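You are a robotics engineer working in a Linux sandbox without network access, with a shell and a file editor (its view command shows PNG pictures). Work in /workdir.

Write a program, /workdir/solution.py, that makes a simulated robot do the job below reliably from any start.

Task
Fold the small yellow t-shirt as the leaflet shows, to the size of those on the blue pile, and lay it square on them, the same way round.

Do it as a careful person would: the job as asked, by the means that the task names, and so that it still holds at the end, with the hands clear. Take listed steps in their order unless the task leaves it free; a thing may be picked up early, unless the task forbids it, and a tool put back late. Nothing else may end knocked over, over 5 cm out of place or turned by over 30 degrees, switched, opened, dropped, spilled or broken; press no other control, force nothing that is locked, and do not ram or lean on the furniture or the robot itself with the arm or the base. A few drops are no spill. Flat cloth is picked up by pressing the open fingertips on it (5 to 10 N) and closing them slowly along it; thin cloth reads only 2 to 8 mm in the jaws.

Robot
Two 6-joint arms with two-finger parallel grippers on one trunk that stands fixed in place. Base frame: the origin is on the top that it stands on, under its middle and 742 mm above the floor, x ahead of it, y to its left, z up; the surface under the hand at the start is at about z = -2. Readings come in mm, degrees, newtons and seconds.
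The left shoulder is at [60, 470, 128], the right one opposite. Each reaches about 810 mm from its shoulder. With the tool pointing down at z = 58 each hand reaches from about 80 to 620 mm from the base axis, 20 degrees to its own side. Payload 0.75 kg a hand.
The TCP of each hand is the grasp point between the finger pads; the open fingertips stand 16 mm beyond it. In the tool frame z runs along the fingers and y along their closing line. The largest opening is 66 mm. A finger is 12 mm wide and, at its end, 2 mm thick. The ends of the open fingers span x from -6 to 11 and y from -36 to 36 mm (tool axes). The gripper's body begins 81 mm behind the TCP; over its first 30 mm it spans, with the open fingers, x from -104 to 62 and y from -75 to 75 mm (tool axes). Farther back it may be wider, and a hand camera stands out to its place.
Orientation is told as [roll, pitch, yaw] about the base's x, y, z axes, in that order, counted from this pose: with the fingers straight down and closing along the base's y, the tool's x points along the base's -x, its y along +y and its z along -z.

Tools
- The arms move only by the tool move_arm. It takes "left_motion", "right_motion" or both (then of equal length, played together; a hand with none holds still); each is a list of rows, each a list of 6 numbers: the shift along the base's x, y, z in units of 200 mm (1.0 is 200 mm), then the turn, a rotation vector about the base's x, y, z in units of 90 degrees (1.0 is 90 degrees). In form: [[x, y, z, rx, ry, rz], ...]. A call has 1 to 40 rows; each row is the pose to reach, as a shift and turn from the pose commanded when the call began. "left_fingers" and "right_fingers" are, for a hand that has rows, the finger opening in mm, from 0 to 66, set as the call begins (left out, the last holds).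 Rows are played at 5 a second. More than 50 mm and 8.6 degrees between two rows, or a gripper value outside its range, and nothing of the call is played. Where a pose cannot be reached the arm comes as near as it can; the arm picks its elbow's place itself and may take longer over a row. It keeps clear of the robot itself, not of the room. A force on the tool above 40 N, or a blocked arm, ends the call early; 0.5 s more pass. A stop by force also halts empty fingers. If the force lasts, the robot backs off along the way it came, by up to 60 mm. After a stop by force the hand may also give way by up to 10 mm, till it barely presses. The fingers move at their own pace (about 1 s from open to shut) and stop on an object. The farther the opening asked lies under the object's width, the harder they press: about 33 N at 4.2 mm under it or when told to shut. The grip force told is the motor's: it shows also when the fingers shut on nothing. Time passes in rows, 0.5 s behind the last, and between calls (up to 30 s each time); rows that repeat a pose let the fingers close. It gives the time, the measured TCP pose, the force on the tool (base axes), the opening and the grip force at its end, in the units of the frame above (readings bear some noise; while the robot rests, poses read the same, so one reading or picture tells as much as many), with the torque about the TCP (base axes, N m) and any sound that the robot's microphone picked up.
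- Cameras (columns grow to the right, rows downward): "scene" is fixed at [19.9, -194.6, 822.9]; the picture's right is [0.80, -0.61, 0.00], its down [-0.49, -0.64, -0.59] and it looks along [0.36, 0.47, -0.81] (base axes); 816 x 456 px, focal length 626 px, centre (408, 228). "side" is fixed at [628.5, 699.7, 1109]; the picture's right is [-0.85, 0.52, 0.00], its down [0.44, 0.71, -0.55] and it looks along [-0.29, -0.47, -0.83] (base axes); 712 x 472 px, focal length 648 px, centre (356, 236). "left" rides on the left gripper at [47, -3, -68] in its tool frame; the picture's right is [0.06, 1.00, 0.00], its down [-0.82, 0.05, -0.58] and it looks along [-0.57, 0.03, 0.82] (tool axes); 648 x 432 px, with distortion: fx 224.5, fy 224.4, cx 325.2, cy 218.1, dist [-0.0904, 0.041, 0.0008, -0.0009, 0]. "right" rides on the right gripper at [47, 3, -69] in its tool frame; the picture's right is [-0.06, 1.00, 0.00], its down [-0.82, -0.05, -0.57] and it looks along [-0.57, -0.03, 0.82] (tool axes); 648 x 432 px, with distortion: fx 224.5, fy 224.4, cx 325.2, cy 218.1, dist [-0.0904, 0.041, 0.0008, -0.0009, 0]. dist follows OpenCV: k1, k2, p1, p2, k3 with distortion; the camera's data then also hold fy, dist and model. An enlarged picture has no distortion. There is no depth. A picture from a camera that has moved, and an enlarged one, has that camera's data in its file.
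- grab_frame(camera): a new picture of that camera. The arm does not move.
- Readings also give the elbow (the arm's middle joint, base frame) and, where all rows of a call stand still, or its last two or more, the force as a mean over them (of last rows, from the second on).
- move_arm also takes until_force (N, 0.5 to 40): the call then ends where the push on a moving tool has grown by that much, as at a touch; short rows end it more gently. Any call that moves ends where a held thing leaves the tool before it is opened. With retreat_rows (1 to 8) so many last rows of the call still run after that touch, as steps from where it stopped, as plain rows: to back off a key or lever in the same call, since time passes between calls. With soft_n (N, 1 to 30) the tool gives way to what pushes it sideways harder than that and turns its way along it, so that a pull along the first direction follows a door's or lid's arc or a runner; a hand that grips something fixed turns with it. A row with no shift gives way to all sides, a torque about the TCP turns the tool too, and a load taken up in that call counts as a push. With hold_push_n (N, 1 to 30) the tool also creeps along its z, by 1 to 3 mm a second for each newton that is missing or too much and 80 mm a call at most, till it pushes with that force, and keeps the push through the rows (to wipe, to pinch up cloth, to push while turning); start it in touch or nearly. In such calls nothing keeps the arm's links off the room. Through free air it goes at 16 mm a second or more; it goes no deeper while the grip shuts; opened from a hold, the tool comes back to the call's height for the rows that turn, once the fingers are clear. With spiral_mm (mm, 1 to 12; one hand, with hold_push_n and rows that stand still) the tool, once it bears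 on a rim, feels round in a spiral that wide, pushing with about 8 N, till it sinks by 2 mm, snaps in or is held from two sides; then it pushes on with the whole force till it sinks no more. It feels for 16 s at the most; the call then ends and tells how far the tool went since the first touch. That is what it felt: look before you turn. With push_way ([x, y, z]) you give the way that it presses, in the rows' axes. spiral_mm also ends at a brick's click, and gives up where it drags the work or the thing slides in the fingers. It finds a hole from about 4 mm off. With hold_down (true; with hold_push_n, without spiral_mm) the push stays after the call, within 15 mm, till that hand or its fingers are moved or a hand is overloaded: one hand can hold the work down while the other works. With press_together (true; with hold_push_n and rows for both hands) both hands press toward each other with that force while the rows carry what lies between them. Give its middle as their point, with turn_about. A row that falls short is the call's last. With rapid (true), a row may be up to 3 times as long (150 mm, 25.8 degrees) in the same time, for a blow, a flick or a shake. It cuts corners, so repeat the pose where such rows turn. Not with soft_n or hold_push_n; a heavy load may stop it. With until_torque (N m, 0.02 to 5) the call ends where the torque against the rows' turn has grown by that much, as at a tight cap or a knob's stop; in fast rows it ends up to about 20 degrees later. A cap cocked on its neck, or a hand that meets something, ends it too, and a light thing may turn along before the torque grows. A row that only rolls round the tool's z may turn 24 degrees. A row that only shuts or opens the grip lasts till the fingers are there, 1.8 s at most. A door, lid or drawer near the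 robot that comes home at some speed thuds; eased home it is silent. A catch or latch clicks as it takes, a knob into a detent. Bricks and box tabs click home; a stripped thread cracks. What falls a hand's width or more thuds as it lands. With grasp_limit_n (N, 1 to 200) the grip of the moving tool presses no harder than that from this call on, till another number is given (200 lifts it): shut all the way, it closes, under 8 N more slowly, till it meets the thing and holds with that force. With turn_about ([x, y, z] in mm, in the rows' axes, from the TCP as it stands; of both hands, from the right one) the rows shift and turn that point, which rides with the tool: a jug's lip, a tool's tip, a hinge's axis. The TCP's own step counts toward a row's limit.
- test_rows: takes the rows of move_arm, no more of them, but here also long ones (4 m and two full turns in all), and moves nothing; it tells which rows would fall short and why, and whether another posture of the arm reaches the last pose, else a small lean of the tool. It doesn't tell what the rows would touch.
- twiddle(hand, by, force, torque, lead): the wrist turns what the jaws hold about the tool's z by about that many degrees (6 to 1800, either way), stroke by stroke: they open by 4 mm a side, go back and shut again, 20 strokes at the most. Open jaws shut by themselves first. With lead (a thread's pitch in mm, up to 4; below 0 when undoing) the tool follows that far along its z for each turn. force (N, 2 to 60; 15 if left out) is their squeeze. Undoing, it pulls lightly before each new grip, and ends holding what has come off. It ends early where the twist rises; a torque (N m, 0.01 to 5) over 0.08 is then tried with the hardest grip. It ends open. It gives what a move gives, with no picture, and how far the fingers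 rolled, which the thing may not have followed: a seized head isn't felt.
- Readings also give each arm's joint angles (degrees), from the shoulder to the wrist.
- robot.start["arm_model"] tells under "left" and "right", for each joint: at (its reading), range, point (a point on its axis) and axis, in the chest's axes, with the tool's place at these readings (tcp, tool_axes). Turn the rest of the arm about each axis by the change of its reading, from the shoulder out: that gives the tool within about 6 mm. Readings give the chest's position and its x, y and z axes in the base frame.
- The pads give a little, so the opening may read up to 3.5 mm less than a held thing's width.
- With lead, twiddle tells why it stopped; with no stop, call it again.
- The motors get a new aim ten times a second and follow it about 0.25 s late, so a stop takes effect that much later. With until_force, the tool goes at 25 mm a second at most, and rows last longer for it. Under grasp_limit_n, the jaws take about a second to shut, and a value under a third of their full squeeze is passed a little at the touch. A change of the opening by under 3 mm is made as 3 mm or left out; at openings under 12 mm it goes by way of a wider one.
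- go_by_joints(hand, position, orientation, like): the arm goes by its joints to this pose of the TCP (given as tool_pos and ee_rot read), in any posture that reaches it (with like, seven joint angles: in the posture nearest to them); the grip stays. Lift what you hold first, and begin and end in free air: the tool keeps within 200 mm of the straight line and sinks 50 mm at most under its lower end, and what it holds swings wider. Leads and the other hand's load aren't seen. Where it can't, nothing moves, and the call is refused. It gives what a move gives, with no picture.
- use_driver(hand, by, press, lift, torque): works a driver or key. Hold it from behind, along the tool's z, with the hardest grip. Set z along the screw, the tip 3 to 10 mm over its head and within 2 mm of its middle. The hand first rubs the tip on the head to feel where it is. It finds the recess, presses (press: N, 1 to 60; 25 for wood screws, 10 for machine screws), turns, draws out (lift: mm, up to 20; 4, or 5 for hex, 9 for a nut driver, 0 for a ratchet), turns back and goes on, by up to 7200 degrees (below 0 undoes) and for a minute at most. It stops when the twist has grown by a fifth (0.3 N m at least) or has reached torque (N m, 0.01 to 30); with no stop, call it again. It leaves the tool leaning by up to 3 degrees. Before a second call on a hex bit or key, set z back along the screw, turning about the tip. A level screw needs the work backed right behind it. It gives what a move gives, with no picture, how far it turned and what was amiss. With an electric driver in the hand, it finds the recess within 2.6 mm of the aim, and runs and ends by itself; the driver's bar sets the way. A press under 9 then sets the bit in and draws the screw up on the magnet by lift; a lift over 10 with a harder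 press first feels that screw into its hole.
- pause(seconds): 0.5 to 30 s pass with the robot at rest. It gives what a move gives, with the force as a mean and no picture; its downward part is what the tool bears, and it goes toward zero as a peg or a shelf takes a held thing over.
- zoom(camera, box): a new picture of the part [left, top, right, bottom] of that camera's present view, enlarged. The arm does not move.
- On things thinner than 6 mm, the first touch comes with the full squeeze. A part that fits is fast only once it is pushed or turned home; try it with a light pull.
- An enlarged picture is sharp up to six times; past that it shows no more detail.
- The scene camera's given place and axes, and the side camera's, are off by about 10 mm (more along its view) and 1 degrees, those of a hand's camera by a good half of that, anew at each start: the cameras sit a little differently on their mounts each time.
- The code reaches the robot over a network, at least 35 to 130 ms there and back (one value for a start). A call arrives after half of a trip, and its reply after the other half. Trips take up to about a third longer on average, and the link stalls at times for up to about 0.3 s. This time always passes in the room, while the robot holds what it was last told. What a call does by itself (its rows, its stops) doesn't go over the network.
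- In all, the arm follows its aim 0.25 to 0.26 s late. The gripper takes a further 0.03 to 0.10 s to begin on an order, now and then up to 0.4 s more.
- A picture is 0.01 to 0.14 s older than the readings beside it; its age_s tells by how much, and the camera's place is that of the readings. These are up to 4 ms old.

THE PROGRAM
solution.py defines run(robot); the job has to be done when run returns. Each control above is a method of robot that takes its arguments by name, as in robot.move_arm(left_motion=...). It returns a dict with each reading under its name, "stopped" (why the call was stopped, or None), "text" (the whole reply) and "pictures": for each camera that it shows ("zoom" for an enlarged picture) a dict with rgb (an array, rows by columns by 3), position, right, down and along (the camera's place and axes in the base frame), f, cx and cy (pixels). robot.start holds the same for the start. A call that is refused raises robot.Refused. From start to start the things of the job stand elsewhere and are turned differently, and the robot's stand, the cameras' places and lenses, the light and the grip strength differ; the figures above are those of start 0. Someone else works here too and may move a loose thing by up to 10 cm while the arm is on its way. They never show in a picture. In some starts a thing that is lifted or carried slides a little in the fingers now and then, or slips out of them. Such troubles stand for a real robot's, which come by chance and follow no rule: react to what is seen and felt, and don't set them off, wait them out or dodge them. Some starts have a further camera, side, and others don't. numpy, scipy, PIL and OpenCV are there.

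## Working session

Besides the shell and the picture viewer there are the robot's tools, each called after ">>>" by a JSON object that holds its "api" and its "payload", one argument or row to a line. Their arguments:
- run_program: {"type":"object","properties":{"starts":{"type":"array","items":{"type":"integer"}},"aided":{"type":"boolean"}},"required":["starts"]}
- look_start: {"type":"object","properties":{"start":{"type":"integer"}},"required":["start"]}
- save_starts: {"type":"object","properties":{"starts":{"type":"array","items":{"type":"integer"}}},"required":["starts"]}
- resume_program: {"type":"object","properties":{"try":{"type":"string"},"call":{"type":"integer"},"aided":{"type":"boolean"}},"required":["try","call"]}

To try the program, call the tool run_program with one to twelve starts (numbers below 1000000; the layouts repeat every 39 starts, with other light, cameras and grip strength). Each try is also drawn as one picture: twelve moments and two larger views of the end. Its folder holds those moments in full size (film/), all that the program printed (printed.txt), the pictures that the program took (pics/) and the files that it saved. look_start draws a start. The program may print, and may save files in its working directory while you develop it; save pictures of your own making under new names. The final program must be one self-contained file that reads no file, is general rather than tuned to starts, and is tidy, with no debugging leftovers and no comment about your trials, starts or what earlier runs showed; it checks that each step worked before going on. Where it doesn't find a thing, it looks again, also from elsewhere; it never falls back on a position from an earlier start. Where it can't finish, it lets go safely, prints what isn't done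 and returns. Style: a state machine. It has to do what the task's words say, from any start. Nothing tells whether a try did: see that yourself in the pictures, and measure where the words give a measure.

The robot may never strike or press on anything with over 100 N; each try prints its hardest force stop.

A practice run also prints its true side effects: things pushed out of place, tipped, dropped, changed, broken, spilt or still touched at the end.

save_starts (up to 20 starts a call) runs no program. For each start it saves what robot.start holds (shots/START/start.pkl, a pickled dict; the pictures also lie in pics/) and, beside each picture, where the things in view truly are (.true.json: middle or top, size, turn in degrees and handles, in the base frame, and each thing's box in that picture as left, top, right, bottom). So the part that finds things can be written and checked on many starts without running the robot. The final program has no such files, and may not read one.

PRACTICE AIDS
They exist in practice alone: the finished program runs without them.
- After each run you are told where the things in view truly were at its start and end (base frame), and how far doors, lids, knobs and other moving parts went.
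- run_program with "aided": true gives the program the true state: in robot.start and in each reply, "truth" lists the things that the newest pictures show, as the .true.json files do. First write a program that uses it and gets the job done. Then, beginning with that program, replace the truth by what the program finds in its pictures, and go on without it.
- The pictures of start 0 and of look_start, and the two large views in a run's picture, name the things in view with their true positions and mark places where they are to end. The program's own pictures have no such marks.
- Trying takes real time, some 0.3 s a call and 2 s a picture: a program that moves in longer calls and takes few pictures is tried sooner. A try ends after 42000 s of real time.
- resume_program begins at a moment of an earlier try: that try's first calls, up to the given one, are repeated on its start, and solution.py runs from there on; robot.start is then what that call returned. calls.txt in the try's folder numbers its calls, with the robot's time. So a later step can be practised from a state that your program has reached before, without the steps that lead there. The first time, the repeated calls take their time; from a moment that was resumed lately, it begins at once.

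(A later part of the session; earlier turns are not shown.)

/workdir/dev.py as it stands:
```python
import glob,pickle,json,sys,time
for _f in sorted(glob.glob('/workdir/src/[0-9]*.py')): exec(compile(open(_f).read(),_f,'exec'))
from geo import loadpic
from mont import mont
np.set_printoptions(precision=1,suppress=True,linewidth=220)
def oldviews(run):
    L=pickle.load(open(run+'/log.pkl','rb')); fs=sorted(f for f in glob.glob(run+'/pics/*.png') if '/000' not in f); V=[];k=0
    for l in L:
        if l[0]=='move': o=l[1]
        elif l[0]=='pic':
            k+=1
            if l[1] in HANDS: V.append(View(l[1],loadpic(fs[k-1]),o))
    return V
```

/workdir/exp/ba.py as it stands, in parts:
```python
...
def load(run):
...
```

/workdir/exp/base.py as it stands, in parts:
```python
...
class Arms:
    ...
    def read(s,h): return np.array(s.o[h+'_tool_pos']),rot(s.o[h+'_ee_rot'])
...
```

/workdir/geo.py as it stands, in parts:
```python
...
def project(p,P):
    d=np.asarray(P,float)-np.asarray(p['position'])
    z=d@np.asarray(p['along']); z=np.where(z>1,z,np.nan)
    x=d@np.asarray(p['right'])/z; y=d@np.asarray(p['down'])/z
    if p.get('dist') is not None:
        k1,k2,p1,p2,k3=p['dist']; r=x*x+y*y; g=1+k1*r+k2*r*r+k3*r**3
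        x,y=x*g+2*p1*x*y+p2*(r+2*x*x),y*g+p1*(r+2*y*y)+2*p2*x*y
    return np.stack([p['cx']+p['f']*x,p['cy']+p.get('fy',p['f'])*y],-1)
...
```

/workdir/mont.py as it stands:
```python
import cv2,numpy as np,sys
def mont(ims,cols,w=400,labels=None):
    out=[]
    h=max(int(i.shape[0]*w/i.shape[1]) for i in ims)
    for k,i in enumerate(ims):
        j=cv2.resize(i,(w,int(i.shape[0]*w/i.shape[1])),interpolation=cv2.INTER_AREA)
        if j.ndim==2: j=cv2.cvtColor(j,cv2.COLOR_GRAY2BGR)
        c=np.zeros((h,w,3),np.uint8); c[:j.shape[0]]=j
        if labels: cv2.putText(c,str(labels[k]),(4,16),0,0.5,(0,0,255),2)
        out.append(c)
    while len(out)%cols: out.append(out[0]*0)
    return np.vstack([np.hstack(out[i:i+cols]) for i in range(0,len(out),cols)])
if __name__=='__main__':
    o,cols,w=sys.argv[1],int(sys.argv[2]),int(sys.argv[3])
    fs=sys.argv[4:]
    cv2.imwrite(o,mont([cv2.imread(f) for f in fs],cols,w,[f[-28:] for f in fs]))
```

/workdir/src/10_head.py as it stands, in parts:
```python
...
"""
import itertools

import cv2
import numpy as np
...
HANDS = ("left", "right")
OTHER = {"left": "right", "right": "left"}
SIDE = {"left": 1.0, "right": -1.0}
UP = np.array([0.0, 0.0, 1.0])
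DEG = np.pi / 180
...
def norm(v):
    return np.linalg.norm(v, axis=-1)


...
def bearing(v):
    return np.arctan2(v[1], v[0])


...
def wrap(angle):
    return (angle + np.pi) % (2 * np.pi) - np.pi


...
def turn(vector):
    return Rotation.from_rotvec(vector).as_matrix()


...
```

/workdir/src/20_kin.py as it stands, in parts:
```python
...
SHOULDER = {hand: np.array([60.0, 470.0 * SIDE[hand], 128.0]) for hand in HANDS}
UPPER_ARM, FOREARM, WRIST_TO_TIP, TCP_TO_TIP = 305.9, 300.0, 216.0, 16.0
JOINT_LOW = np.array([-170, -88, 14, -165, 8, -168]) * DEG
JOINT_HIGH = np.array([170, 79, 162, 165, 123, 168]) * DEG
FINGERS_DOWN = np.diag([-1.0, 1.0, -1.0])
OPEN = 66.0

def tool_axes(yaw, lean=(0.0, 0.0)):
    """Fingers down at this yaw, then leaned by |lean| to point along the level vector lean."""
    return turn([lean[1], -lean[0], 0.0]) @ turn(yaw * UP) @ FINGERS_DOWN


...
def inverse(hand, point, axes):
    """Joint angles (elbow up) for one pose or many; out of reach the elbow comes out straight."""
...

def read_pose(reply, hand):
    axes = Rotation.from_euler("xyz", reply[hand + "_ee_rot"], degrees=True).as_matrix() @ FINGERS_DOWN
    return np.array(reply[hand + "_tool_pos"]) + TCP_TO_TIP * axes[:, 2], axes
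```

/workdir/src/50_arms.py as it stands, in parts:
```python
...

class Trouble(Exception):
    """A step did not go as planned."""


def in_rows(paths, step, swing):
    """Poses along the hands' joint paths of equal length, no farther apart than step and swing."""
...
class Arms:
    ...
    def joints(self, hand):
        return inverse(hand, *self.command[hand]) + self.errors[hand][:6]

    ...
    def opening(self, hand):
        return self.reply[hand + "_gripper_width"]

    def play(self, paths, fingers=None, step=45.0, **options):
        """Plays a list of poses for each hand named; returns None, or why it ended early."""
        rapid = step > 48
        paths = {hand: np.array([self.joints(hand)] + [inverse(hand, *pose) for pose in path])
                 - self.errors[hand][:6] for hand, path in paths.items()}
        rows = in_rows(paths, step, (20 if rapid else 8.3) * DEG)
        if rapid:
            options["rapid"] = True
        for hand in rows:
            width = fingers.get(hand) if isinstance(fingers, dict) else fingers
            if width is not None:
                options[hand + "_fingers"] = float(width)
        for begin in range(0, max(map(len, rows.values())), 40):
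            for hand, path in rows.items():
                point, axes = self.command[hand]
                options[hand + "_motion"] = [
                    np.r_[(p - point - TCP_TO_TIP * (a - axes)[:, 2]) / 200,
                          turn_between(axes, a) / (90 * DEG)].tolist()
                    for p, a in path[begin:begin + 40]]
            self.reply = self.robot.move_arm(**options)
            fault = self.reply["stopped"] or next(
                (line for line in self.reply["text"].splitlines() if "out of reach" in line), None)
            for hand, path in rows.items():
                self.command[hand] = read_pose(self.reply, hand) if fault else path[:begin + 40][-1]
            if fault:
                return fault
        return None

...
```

```bash
cd /workdir && cat geo.py && cat > exp/lag.py <<'EOF'
exec(open('/workdir/dev.py').read())
D=[]
for run in sorted(glob.glob('runs/005_*')):
    L=pickle.load(open(run+'/log.pkl','rb')); s=int(run.split('start')[1])
    cmd=None
    for name,kw,o in L:
        if name!='move_arm': continue
        if cmd is None:
            cmd={}
            for h in HANDS:
                q=np.array([230,250*SIDE[h],380.]); a=bearing(q[:2]-SHOULDER[h][:2]); cmd[h]=(q,tool_axes(a))
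            continue
        if o['stopped'] or 'out of reach' in o['text']: break
        for h in HANDS:
            if h+'_motion' not in kw: continue
            p0,a0=cmd[h]; Q=[inverse(h,p0,a0)]
            for r in np.array(kw[h+'_motion']):
                a=turn(r[3:]*np.pi/2)@a0; p=p0+200*r[:3]+16*(a-a0)[:,2]; Q.append(inverse(h,p,a))
            cmd[h]=(p,a); Q=np.array(Q)
            if p[2]<25 or len(Q)<3: continue
            # backlash state
            st=np.zeros(6)
            for d in np.diff(Q,axis=0): st=np.clip(st+d/DEG,-1.5,1.5)
            D.append(np.r_[st/1.5,(Q[-1]-inverse(h,*read_pose(o,h)))/DEG,Q[-1]/DEG,s,SIDE[h],norm(p[:2]-SHOULDER[h][:2])])
D=np.array(D); print(len(D)); np.set_printoptions(precision=2)
for j in range(6):
    for sg in(-1,1):
        m=D[:,j]*sg>.95; e=D[m,6+j]; print(j,sg,m.sum(),np.percentile(e,[5,25,50,75,95]), 'vs r',np.polyfit(D[m,20]/100,e,1))
for s in np.unique(D[:,18]):
  for sd in(1,-1):
    m=(D[:,18]==s)&(D[:,19]==sd); print(s,sd,np.array([np.median((D[m,6+j]*D[m,j])[abs(D[m,j])>.95]) for j in range(6)]))
EOF
python3 exp/lag.py; python3 -c "import scipy,numpy,cv2;print(scipy.__version__,numpy.__version__,cv2.__version__)"
```

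```text
import cv2,numpy as np,pickle,json
def project(p,P):
    d=np.asarray(P,float)-np.asarray(p['position'])
    z=d@np.asarray(p['along']); z=np.where(z>1,z,np.nan)
    x=d@np.asarray(p['right'])/z; y=d@np.asarray(p['down'])/z
    if p.get('dist') is not None:
        k1,k2,p1,p2,k3=p['dist']; r=x*x+y*y; g=1+k1*r+k2*r*r+k3*r**3
        x,y=x*g+2*p1*x*y+p2*(r+2*x*x),y*g+p1*(r+2*y*y)+2*p2*x*y
    return np.stack([p['cx']+p['f']*x,p['cy']+p.get('fy',p['f'])*y],-1)
def ortho(p,z=0,xr=(-500,900),yr=(-800,1100),res=3):
    xs=np.arange(xr[1],xr[0],-res); ys=np.arange(yr[1],yr[0],-res)
    X,Y=np.meshgrid(xs,ys,indexing='ij')
    uv=np.nan_to_num(project(p,np.stack([X,Y,X*0+z],-1)),nan=-9).clip(-9,9999).astype(np.float32)
    return cv2.remap(np.ascontiguousarray(p['rgb'][...,::-1]),uv[...,0],uv[...,1],cv2.INTER_LINEAR)
def loadpic(f):
    p=json.load(open(f[:-4]+'.json')); p['rgb']=cv2.imread(f)[...,::-1].copy()
    for k in('position','right','down','along'): p[k]=np.array(p[k])
    return p
343
0 -1 142 [-1.35 -0.78 -0.29  0.35  0.71] vs r [ 0.34 -1.43]
0 1 148 [-0.67 -0.26  0.45  0.71  1.2 ] vs r [0.06 0.06]
1 -1 178 [-3.48 -1.95 -1.38 -0.86  0.08] vs r [-0.69  0.84]
1 1 145 [-1.31 -0.38  0.35  0.91  1.74] vs r [0.03 0.15]
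2 -1 117 [-0.81 -0.34  0.26  0.91  3.4 ] vs r [ 0.85 -2.53]
2 1 176 [-1.25  0.8   1.31  1.67  2.67] vs r [-0.71  3.44]
3 -1 30 [-1.49 -1.35 -1.18 -1.   -0.06] vs r [ 0.32 -2.21]
3 1 30 [-1.95  0.67  1.    1.4   1.53] vs r [-1.18  4.52]
4 -1 198 [-3.47 -1.83 -1.27 -0.93  0.38] vs r [ 0.13 -1.89]
4 1 141 [-2.19 -1.06 -0.52 -0.19  0.27] vs r [ 0.2  -1.37]
5 -1 107 [-1.09 -0.47 -0.09  0.27  0.85] vs r [-0.05  0.04]
5 1 107 [-0.8  -0.15  0.2   0.51  1.4 ] vs r [0.02 0.16]
1.0 1 [0.36 0.63 0.87 1.14 0.99 0.25]
1.0 -1 [ 0.11  0.89 -0.04  0.49  0.04  0.18]
40.0 1 [0.33 0.89 0.79 1.22 0.64 0.3 ]
40.0 -1 [0.61 1.17 0.73 1.28 1.06 0.16]
79.0 1 [-0.12  1.27  0.78  0.96  0.64  0.06]
79.0 -1 [0.29 1.1  0.8  1.22 0.5  0.28]
118.0 1 [ 0.77  0.58  0.86  1.21  0.45 -0.  ]
118.0 -1 [0.47 1.08 0.98 1.22 0.68 0.08]
157.0 1 [0.09 1.26 1.24 1.   0.82 0.16]
157.0 -1 [ 0.26  1.13  0.56  0.61  0.03 -0.02]
196.0 1 [0.32 0.82 0.86 1.   0.37 0.17]
196.0 -1 [0.43 1.01 1.31 1.25 0.93 0.51]
235.0 1 [ 0.3   0.59  0.57  0.99  1.   -0.19]
235.0 -1 [ 0.31  1.05  0.47  0.63 -0.16  0.27]
274.0 1 [0.43 0.71 0.56 1.21 0.58 0.22]
274.0 -1 [0.58 1.24 1.33 1.45 1.2  0.01]
313.0 1 [ 0.24  0.8   0.62  1.09  0.13 -0.23]
313.0 -1 [ 0.3   0.97  0.56  0.77 -0.02  0.35]
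352.0 1 [0.46 0.62 0.62 1.19 0.75 0.36]
352.0 -1 [0.3  0.93 0.95 1.43 1.14 0.23]
391.0 1 [0.05 1.02 0.73 1.15 0.54 0.09]
391.0 -1 [ 0.37  1.47  0.41  0.61 -0.28  0.31]
430.0 1 [0.57 0.44 0.77 1.21 0.42 0.19]
430.0 -1 [0.44 1.11 1.03 1.26 1.02 0.18]
1.16.1 2.3.5 4.12.0
```

```bash
cd /workdir && python3 - <<'EOF'
import re
s=open('src/20_kin.py').read()
s=s[:s.index('def tool_axes')]+'''def spin(axis, angle):
    """Turns (one or many) about the x, y or z axis, given as 0, 1 or 2."""
    one, two = (axis + 1) % 3, (axis + 2) % 3
    matrix = np.zeros(np.shape(angle) + (3, 3))
    matrix[..., axis, axis] = 1
    matrix[..., one, one] = matrix[..., two, two] = np.cos(angle)
    matrix[..., two, one], matrix[..., one, two] = np.sin(angle), -np.sin(angle)
    return matrix


def tool_axes(yaw, lean=0.0, toward=0.0):
    """Fingers down at this yaw, then leaned so that they point toward that bearing."""
    return spin(2, toward) @ spin(1, -lean) @ spin(2, yaw - toward) @ FINGERS_DOWN


def links(hand, q):
    """Elbow, wrist and tool axes for the joints q: swivel, shoulder, elbow, roll, pitch, roll."""
    q = np.moveaxis(q, -1, 0)
    upper = spin(2, q[0]) @ spin(1, q[1])
    fore = upper @ spin(1, q[2])
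    elbow = SHOULDER[hand] + UPPER_ARM * upper[..., 2]
    return elbow, elbow + FOREARM * fore[..., 2], fore @ spin(2, q[3]) @ spin(1, q[4]) @ spin(2, q[5])


def forward(hand, q):
    _, wrist, axes = links(hand, q)
    return wrist + WRIST_TO_TIP * axes[..., 2], axes


def inverse(hand, point, axes):
    """Joint angles (elbow up) for one pose or many; out of reach the elbow comes out straight."""
    w = point - WRIST_TO_TIP * axes[..., 2] - SHOULDER[hand]
    swivel = np.arctan2(w[..., 1], w[..., 0])
    bend = (norm(w) ** 2 - UPPER_ARM ** 2 - FOREARM ** 2) / (2 * UPPER_ARM * FOREARM)
    elbow = np.arccos(np.clip(bend, -1, 1))
    shoulder = (np.arctan2(norm(w[..., :2]), w[..., 2])
                - np.arctan2(FOREARM * np.sin(elbow), UPPER_ARM + FOREARM * np.cos(elbow)))
    m = spin(1, -shoulder - elbow) @ spin(2, -swivel) @ axes
    return np.stack([swivel, shoulder, elbow, np.arctan2(m[..., 1, 2], m[..., 0, 2]),
                     np.arccos(np.clip(m[..., 2, 2], -1, 1)),
                     np.arctan2(m[..., 2, 1], -m[..., 2, 0])], -1)


def azimuth(hand, point):
    return bearing(np.asarray(point)[:2] - SHOULDER[hand][:2])


'''+s[s.index('def read_pose'):]+'''

# Balls that cover the gripper: x, y, z from the fingertips' middle, share of the opening in y, radius.
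GRIPPER = np.array([[2, 3, -10, 0.5, 9], [2, -3, -10, -0.5, 9], [0, 7, -42, 0.5, 16], [0, -7, -42, -0.5, 16],
                    [0, 10, -80, 0.5, 24], [0, -10, -80, -0.5, 24], [0, 52, -115, 0, 29],
                    [0, -52, -115, 0, 29], [47, 0, -92, 0, 22], [-80, 14, -112, 0, 28],
                    [-80, -14, -112, 0, 28], [-45, 0, -145, 0, 26], [0, 0, -150, 0, 42], [0, 0, -216, 0, 42]])
ALONG_LINK = np.array([0.0, 0.2, 0.4, 0.6, 0.8])[:, None]
RADII = np.r_[GRIPPER[:, 4], [40] * 9]


def body(hand, q, opening):
    """Middles of the balls that cover the gripper, the forearm and the upper arm."""
    elbow, wrist, axes = links(hand, q)
    elbow, wrist = elbow[..., None, :], wrist[..., None, :]
    local = GRIPPER[:, :3] + np.outer(GRIPPER[:, 3], [0, opening, 0]) + WRIST_TO_TIP * UP
    return np.concatenate([wrist + local @ np.swapaxes(axes, -1, -2), elbow + ALONG_LINK * (wrist - elbow),
                           elbow + ALONG_LINK[1:] * (SHOULDER[hand] - elbow)], -2)


def gap_between(balls, others):
    """The least distance between two arms' balls (one set or many)."""
    squares = ((balls ** 2).sum(-1)[..., None] + (others ** 2).sum(-1)[..., None, :]
               - 2 * balls @ np.swapaxes(others, -1, -2))
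    return (np.sqrt(np.maximum(squares, 0)) - RADII[:, None] - RADII).min((-2, -1))
'''
open('src/20_kin.py','w').write(s)
EOF
cat > exp/sph.py <<'EOF'
exec(open('/workdir/dev.py').read())
from geo import project
ims=[]
for s,c in((0,'side'),(14,'scene'),(21,'scene'),(9,'scene'),(39,'scene'),(37,'side')):
    st=pickle.load(open(f'shots/{s}/start.pkl','rb')); p=st['pictures'][c]
    im=cv2.resize(np.uint8(255*(p['rgb'][...,::-1]/255.)**.6),None,fx=1.3,fy=1.3)
    for h in HANDS:
        B=body(h,inverse(h,*read_pose(st,h)),66)
        for b,r in zip(B,RADII):
            uv=project(p,b); d=(b-p['position'])@p['along']
            if np.isfinite(uv).all() and d>100: cv2.circle(im,np.int32(uv*1.3),int(1.3*r*p['f']/d),(0,0,255),1)
    for z in range(0,900,100):
        uv=project(p,[0,0,z])
        if np.isfinite(uv).all(): cv2.circle(im,np.int32(uv*1.3),3,(0,255,0),-1)
    ims.append(im)
cv2.imwrite('v/a.jpg',mont(ims,2,900))
EOF
python3 exp/sph.py
```

```text
(no output)
```

View /workdir/v/a.jpg

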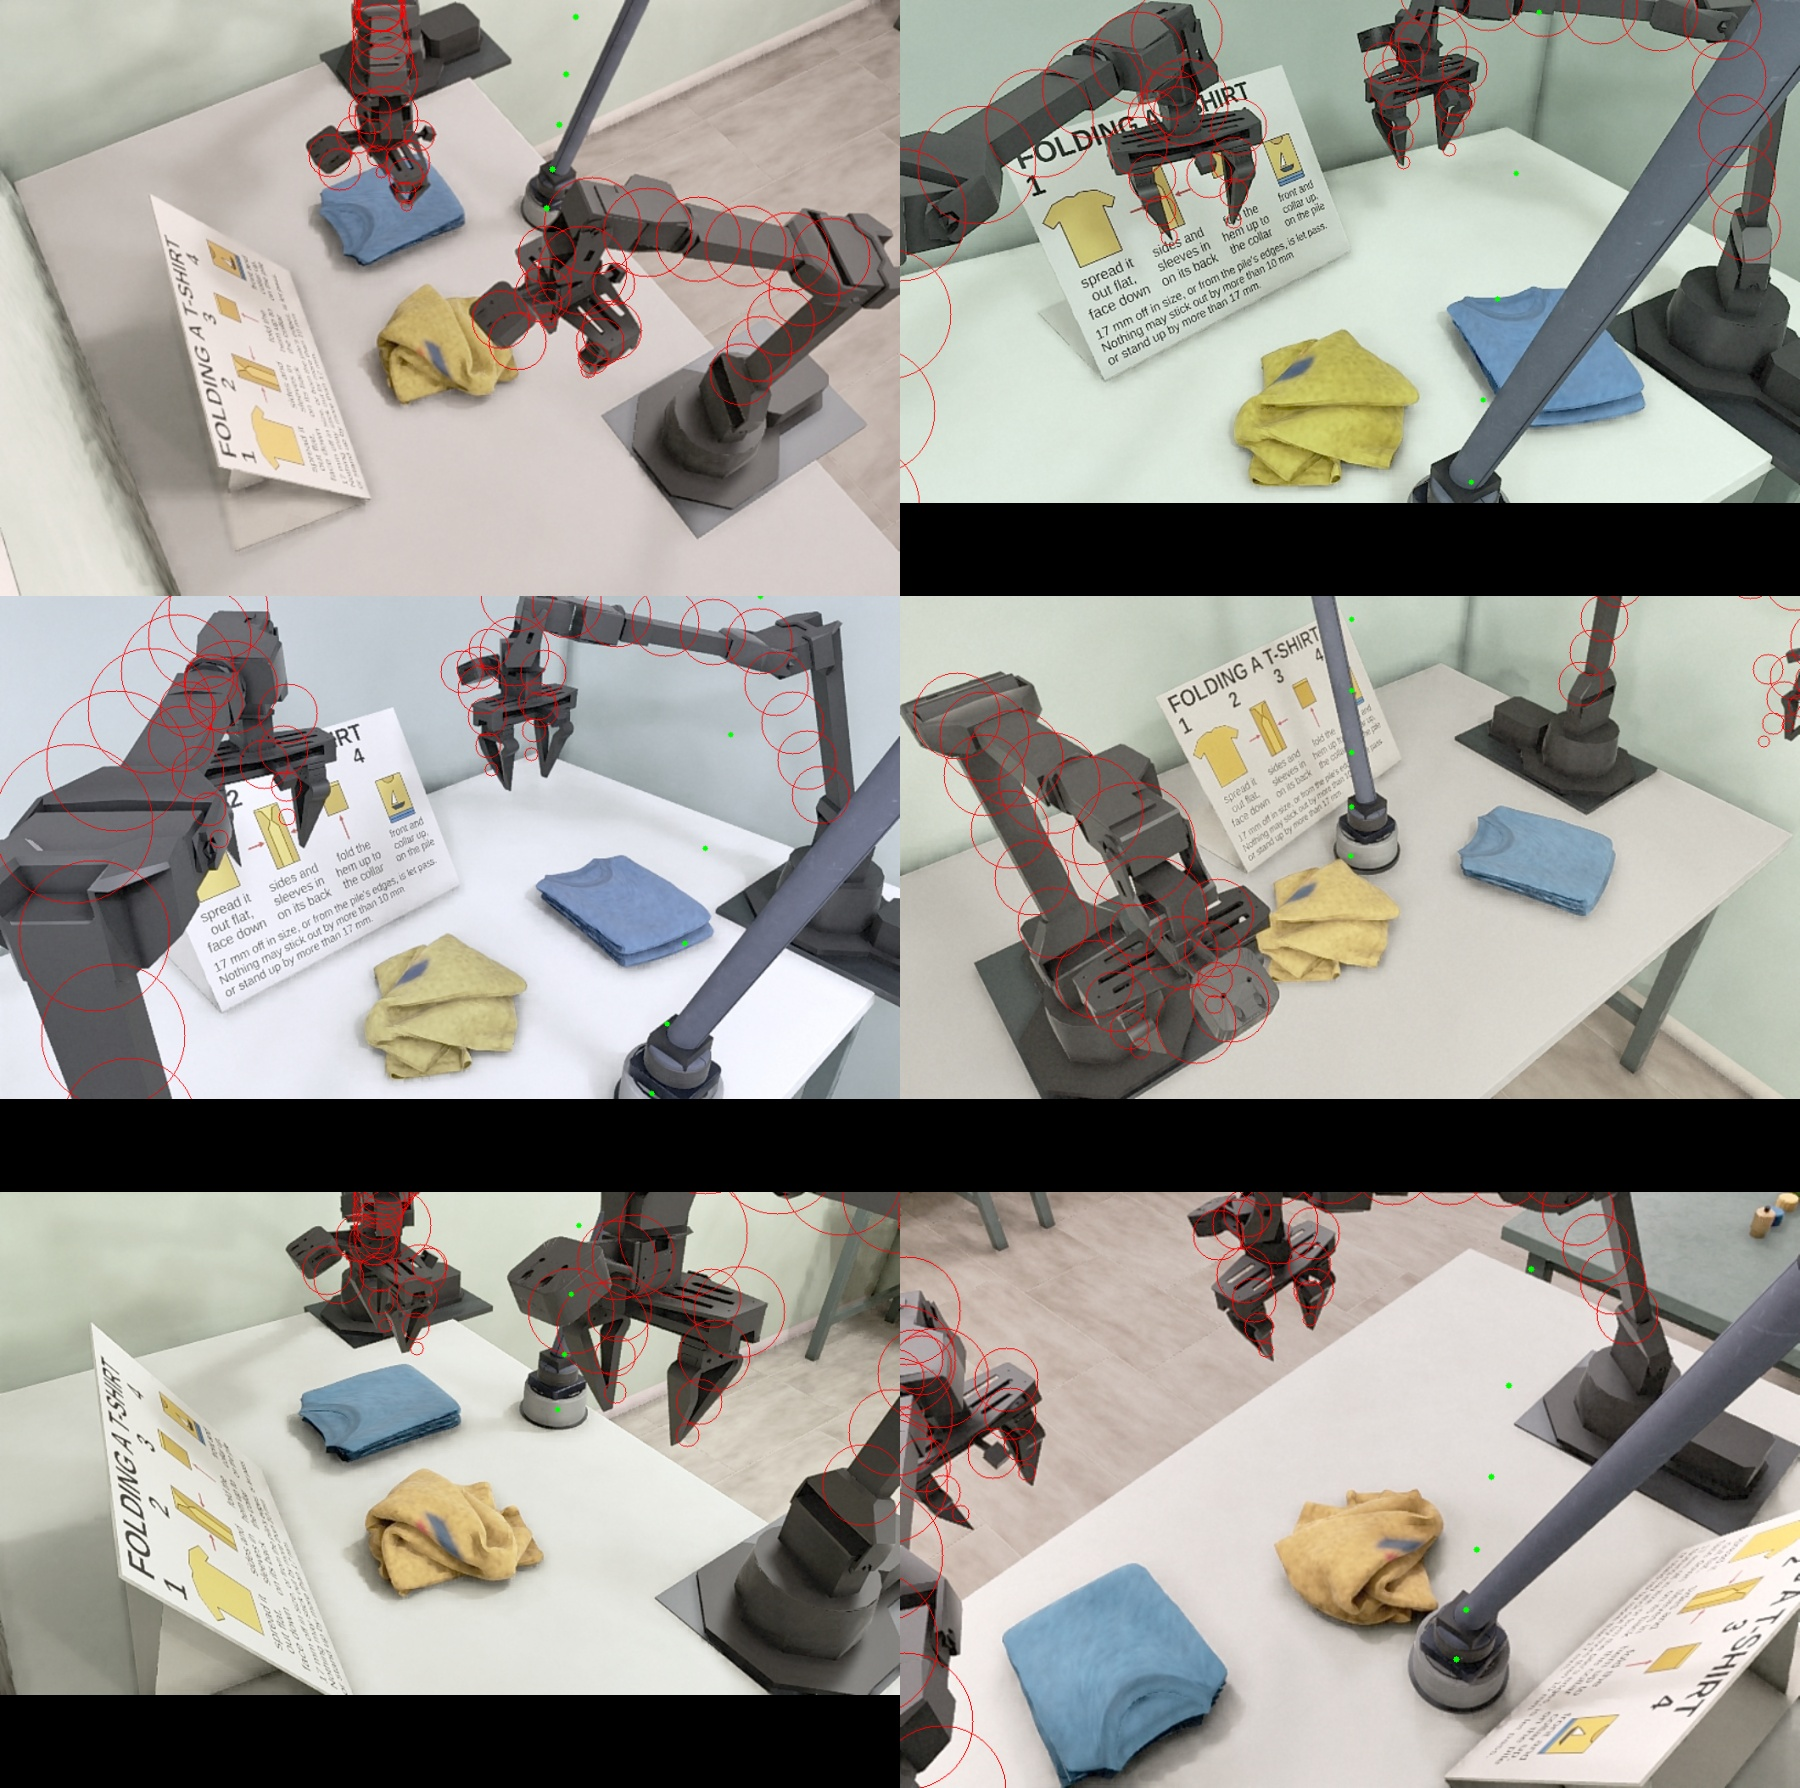

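```bash
cd /workdir && python3 - <<'EOF'
s=open('src/20_kin.py').read()
a=s.index('GRIPPER = '); b=s.index('ALONG_LINK =')
s=s[:a]+'''GRIPPER = np.array([[2, 3, -10, 0.5, 9], [2, -3, -10, -0.5, 9], [0, 7, -42, 0.5, 16],
                    [0, -7, -42, -0.5, 16], [0, 10, -80, 0.5, 24], [0, -10, -80, -0.5, 24],
                    [0, 52, -110, 0, 30], [0, -52, -110, 0, 30], [47, 0, -92, 0, 22],
                    [-82, 10, -125, 0, 33], [-82, -10, -125, 0, 33], [-40, 0, -150, 0, 26],
                    [0, 0, -150, 0, 42], [0, 0, -216, 0, 42]])
'''+s[b:]
open('src/20_kin.py','w').write(s)
EOF
cat > exp/sph.py <<'EOF'
exec(open('/workdir/dev.py').read())
from geo import project
ims=[]
for s,c in((0,'side'),(14,'scene'),(21,'scene'),(9,'scene'),(2,'scene'),(37,'side'),(16,'scene'),(29,'scene'),(34,'scene')):
    st=pickle.load(open(f'shots/{s}/start.pkl','rb')); p=st['pictures'][c]
    im=np.uint8(255*(p['rgb'][...,::-1]/255.)**.8).copy()
    for z in range(0,700,100):
      for l,col in((0,(0,255,0)),(.2,(0,0,255)),(.4,(255,0,0))):
        uv=project(p,[-l*z,0,z+80])
        if np.isfinite(uv).all(): cv2.circle(im,np.int32(uv),4,col,-1)
    ims.append(im)
cv2.imwrite('v/a.jpg',mont(ims,3,520))
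EOF
python3 exp/sph.py
```

```text
(no output)
```

View /workdir/v/a.jpg

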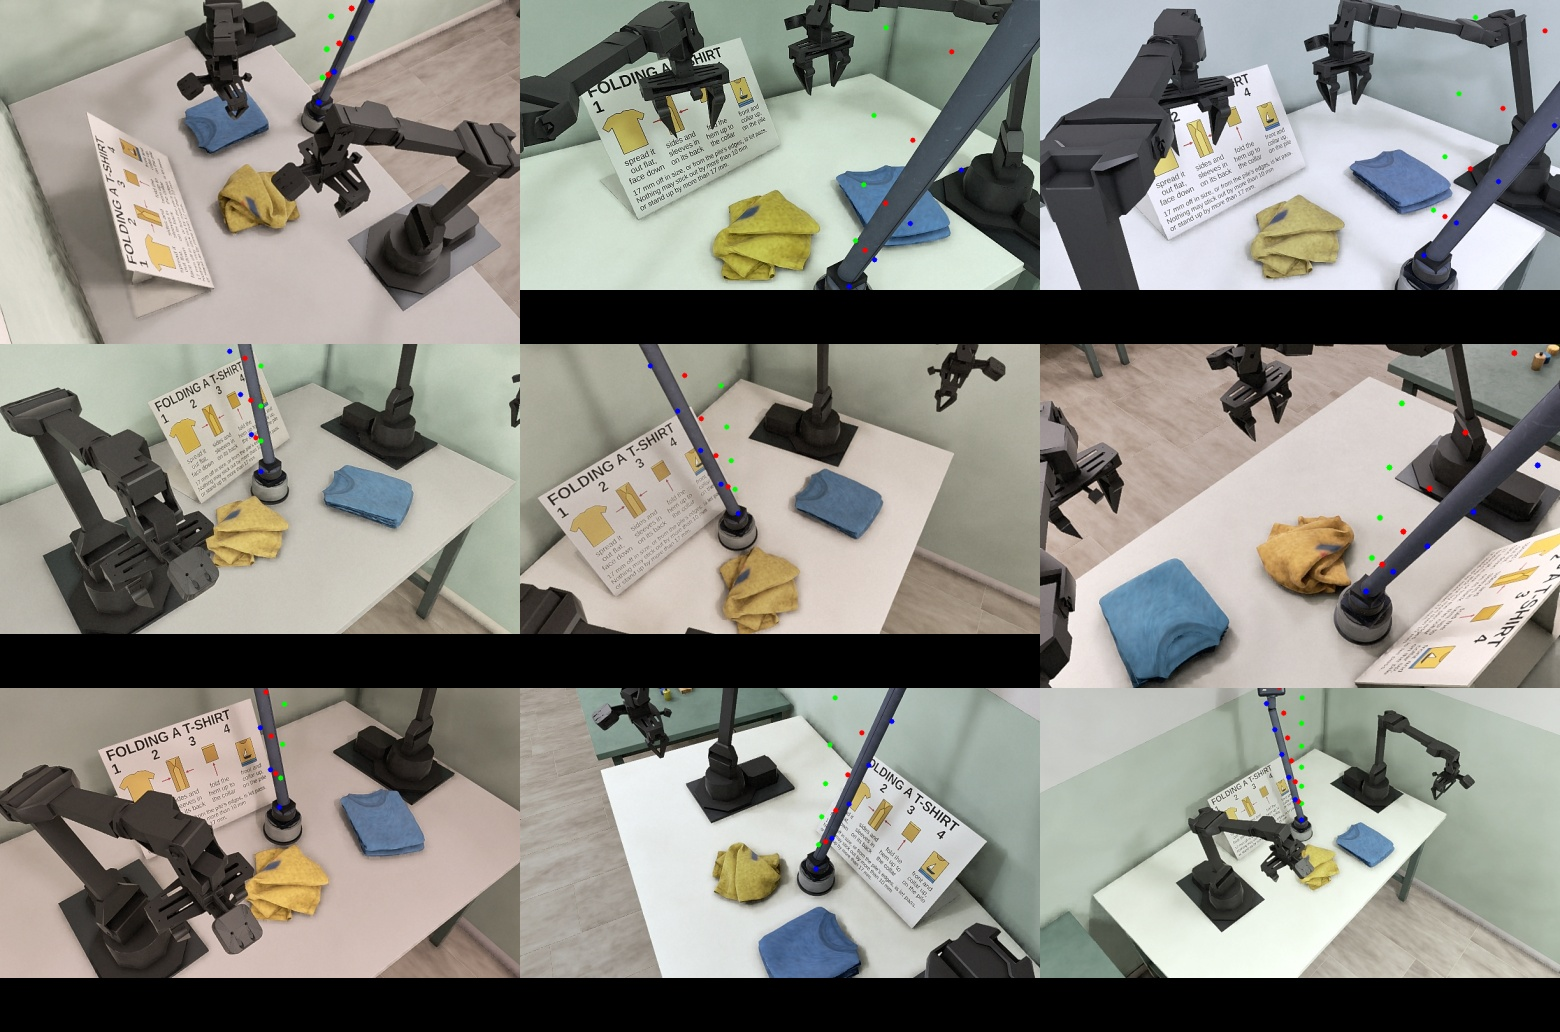

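```bash
cd /workdir && cat > src/45_plan.py <<'EOF'


# ---------------------------------------------------------------- planning the hands' ways

class Trouble(Exception):
    """A step did not go as planned."""


class NoWay(Trouble):
    """The arms cannot do this without leaving their reach or touching something."""


Box = namedtuple("Box", "middle axes half")
ROBOT_PARTS = [Box(np.array([0, 0, 40.0]), spin(2, angle), (48, 22, 50))
               for angle in np.arange(4) * np.pi / 4]
ROBOT_PARTS += [Box(np.array([-115, 0, 460.0]), spin(1, -0.29), (32, 36, 400))]
ROBOT_PARTS += [Box(np.array([0, 472 * side, 0]), np.eye(3), (160, 110, 18)) for side in (1, -1)]
ROBOT_PARTS += [Box(np.array([0, 472 * side, 0]), np.eye(3), (135, 72, 160)) for side in (1, -1)]

# A stop on a hand's way: the fingertips' place, the yaw wanted there (up to half turns), how much
# that yaw matters, whether both fingertips have to be level, and the lean wanted.
Stop = namedtuple("Stop", "point yaw strict level lean", defaults=(1.0, False, 0.0))

TURNS, LEANS, LEAN_WAYS = np.array(
    [(yaw * DEG, lean * DEG, way) for yaw in range(0, 360, 15)
     for lean in (0, 10, 20, 28, 36, 44, 54, 66, 80, 95) for way in range(5 if lean else 1)]).T


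def box_distance(box, points):
    outside = abs((points - box.middle) @ box.axes) - box.half
    return norm(np.maximum(outside, 0)) + np.minimum(outside.max(-1), 0)


def joint_room(q):
    return np.minimum(q - JOINT_LOW, JOINT_HIGH - q).min(-1)


def crowding(gap):
    return np.maximum(0, 1 - gap / 22) ** 2 + 50 * (gap < 2)


class Planner:
    """Chooses the tools' axes along the fingertips' ways, clear of the room and of each other."""

    def __init__(self):
        self.table, self.things = 0.0, {}

    def clearance(self, hand, balls):
        balls, radii = balls[..., :len(GRIPPER), :], GRIPPER[:, 4]
        soft = balls[..., 2] - self.table + 8
        hard = np.full(soft.shape, np.inf)
        low, high = balls.reshape(-1, 3).min(0), balls.reshape(-1, 3).max(0)
        for name, box in [*enumerate(ROBOT_PARTS), *self.things.items()]:
            if box_distance(box, (low + high) / 2) > norm(high - low) / 2 + 70:
                continue
            if name == "pile":
                soft = np.minimum(soft, box_distance(box, balls))
            else:
                hard = np.minimum(hard, box_distance(box, balls))
        soft[..., :2] += 25
        return (np.minimum(soft, hard) - radii).min(-1)

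    def choices(self, hand, stop, opening, most=160):
        """The joints, balls and costs of the best postures at a stop."""
        yaw, outward = stop.yaw + TURNS, azimuth(hand, stop.point)
        toward = np.choose(LEAN_WAYS.astype(int), [yaw, yaw + np.pi, outward, outward + 0.7, outward - 0.7])
        axes = tool_axes(yaw, LEANS, toward)
        q = inverse(hand, stop.point, axes)
        room = joint_room(q)
        if stop.level:
            above = inverse(hand, stop.point + 50 * UP, axes)
            usable = (LEAN_WAYS < 2) & (LEANS < 45 * DEG) & (abs(above - q).max(-1) < 0.8)
            room = np.where(usable, np.minimum(room, joint_room(above)), -1)
        cost = (stop.strict * (wrap(2 * TURNS) / 2) ** 2 + 0.6 * (LEANS - stop.lean) ** 2
                + np.maximum(0, 1 - room / 0.12) ** 2 + 0.03 * q[:, 3] ** 2)
        best = np.flatnonzero(room > 0)
        best = best[np.argsort(cost[best])[:2 * most]]
        if len(best) == 0:
            raise NoWay("out of the %s hand's reach" % hand)
        balls = body(hand, q[best], opening)
        cost = cost[best] + crowding(self.clearance(hand, balls))
        kept = np.argsort(cost)[:most]
        return q[best[kept]], balls[kept], cost[kept]

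    @staticmethod
    def cheapest(choices, others, start):
        """The cost, joints and balls of the smoothest cheap chain through the choices."""
        total, before, trail = np.zeros(1), None if start is None else start[None], []
        for k, (q, balls, cost) in enumerate(choices):
            if others is not None:
                cost = cost + crowding(gap_between(balls, others[k]))
            change = total[None] + (0 if before is None else ((q[:, None] - before) ** 2).sum(-1) ** 1.5)
            trail.append(np.broadcast_to(change.argmin(1), len(q)))
            total, before = cost + change.min(1), q
        picks = [total.argmin()]
        for back in trail[:0:-1]:
            picks.insert(0, back[picks[0]])
        return total.min(), *(np.array([c[part][k] for c, k in zip(choices, picks)]) for part in (0, 1))

    def plan(self, ways, starts, standing, opening=40.0):
        """Joint paths through the stops of one or both hands, and their cost for each stop.

        starts holds the joints of hands that go on from where they are; standing those of a hand at rest.
        """
        choices = {hand: [self.choices(hand, stop, opening) for stop in way] for hand, way in ways.items()}
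        best = (np.inf, None)
        for first in ways:
            second, count = OTHER[first], len(ways[first])
            others = [body(second, standing[second], OPEN)] * count if second in standing else None
            paths, costs = {}, {}
            for hand in [first, second, first] if second in ways else [first]:
                costs[hand], paths[hand], others = self.cheapest(choices[hand], others, starts.get(hand))
            best = min(best, (sum(costs.values()), paths), key=lambda found: found[0])
        if best[0] > 50 + count:
            raise NoWay("no room for the hands")
        return best[1], best[0] / count

    def free_way(self, start, end, opening):
        """Joint paths for both hands from start to end on which they touch nothing."""
        def gaps(paths):
            balls = {hand: body(hand, np.linspace(path[:-1], path[1:], 10), opening[hand])
                     for hand, path in paths.items()}
            return np.array([gap_between(*balls.values()).min()]
                            + [self.clearance(hand, balls[hand] - 25 * UP).min() for hand in HANDS])

        def raised(q):
            return np.r_[q[0], max(q[1] - 0.35, -1.0), q[2:]]

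        def drawn_in(q):
            return np.r_[q[0], -0.6, 1.7, q[3:]]

        def detours(a, b):
            if a is b:
                return [[a] * 4]
            return [np.linspace(a, b, 4), [a, raised(a), raised(b), b], [a, a, a, b], [a, b, b, b],
                    [a, drawn_in(a), drawn_in(b), b]]

        wanted = np.minimum(14, np.minimum(*(gaps({hand: np.array([q[hand]] * 2) for hand in HANDS})
                                             for q in (start, end))) - 3)
        options = sorted(itertools.product(*(enumerate(detours(start[hand], end[hand])) for hand in HANDS)),
                         key=lambda pair: pair[0][0] + pair[1][0])
        for pair in options:
            paths = {hand: np.array(path) for hand, (_, path) in zip(HANDS, pair)}
            if (gaps(paths) >= wanted).all():
                return paths
        raise NoWay("no free way")
EOF
python3 - <<'EOF'
s=open('/workdir/src/10_head.py').read()
s=s.replace("import itertools\n","import itertools\nfrom collections import namedtuple\n")
open('/workdir/src/10_head.py','w').write(s)
s=open('/workdir/src/50_arms.py').read()
s=s.replace('''class Trouble(Exception):
    """A step did not go as planned."""


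''','')
s=s.replace('''        """Plays a list of poses for each hand named; returns None, or why it ended early."""
        rapid = step > 48
        paths = {hand: np.array([self.joints(hand)] + [inverse(hand, *pose) for pose in path])
                 - self.errors[hand][:6] for hand, path in paths.items()}
''','''        """Plays a joint path for each hand named; returns None, or why it ended early."""
        rapid = step > 48
        paths = {hand: np.array([self.joints(hand), *path]) - self.errors[hand][:6]
                 for hand, path in paths.items()}
''')
open('/workdir/src/50_arms.py','w').write(s)
EOF
python3 - <<'EOF'
import pickle,numpy as np
st=pickle.load(open('/workdir/shots/13/start.pkl','rb'))
for j in st['arm_model']['left'].items() if isinstance(st['arm_model']['left'],dict) else st['arm_model']['left']: print(j)
import json,glob
print(json.load(open(glob.glob('/workdir/shots/13/pics/*scene.true.json')[0])))
EOF
```

```text
('at', [8.21, -0.64, 0.0, 81.34, 0.07, 99.84, 8.09])
('range', [[-175.0, 175.0], [-104.0, 70.0], [0.0, 0.0], [2.0, 178.0], [-175.0, 175.0], [-105.0, 126.0], [-175.0, 175.0]])
('point', [[60.0, 470.0, -48.0], [60.0, 470.0, 0.0], [60.0, 470.0, 0.0], [115.6, 462.0, 300.7], [311.0, 433.8, 333.0], [408.7, 419.7, 349.1], [407.7, 419.7, 244.4]])
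('axis', [[0.0, 0.0, -1.0], [0.1428, 0.9898, 0.0], [0.0, 0.0, 0.0], [0.1428, 0.9898, 0.0], [-0.9768, 0.1409, -0.1615], [0.143, 0.9897, -0.0012], [0.0096, -0.0002, 1.0]])
('slides', [False, False, False, False, False, False, False])
('tcp', [406.8, 419.7, 149.4])
('tool_axes', [[-1.0, 0.0014, 0.0089], [0.0014, 1.0, 0.0002], [-0.0089, 0.0002, -1.0]])
{'time_s': 0.0, 'things': [{'name': 'small yellow t-shirt', 'centre': [206.0, 150.0, 12.0], 'corners': [[309.0, 189.0, 1.0], [141.0, 261.0, -5.0], [97.0, 124.0, 5.0], [216.0, 55.0, 7.0]], 'top_z': 55.0, 'own_corners': [[157.0, 123.0, -7.0], [209.0, 156.0, -8.0], [243.0, 90.0, -9.0], [153.0, 261.0, -8.0]], 'lies_open': 0.22, 'neck': [249.0, 188.0, -8.0], 'box': [348, 304, 494, 444]}, {'name': 'folded blue t-shirt', 'centre': [250.0, -193.0, 21.0], 'size': [189.0, 229.0, 21.0], 'yaw': -92.0, 'tilt': 0, 'foot_top_z': [11.0, 32.0], 'box': [419, 156, 555, 255]}, {'name': 'folded blue t-shirt', 'centre': [248.0, -203.0, 0.0], 'size': [189.0, 229.0, 21.0], 'yaw': -95.0, 'tilt': 0, 'foot_top_z': [-12.0, 13.0], 'box': [422, 201, 558, 262]}, {'name': 'leaflet', 'centre': [642.0, 74.0, 123.0], 'size': [420.0, 193.0, 265.0], 'yaw': -85.0, 'tilt': 0, 'foot_top_z': [-10.0, 256.0], 'box': [56, 36, 326, 329]}]}
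```

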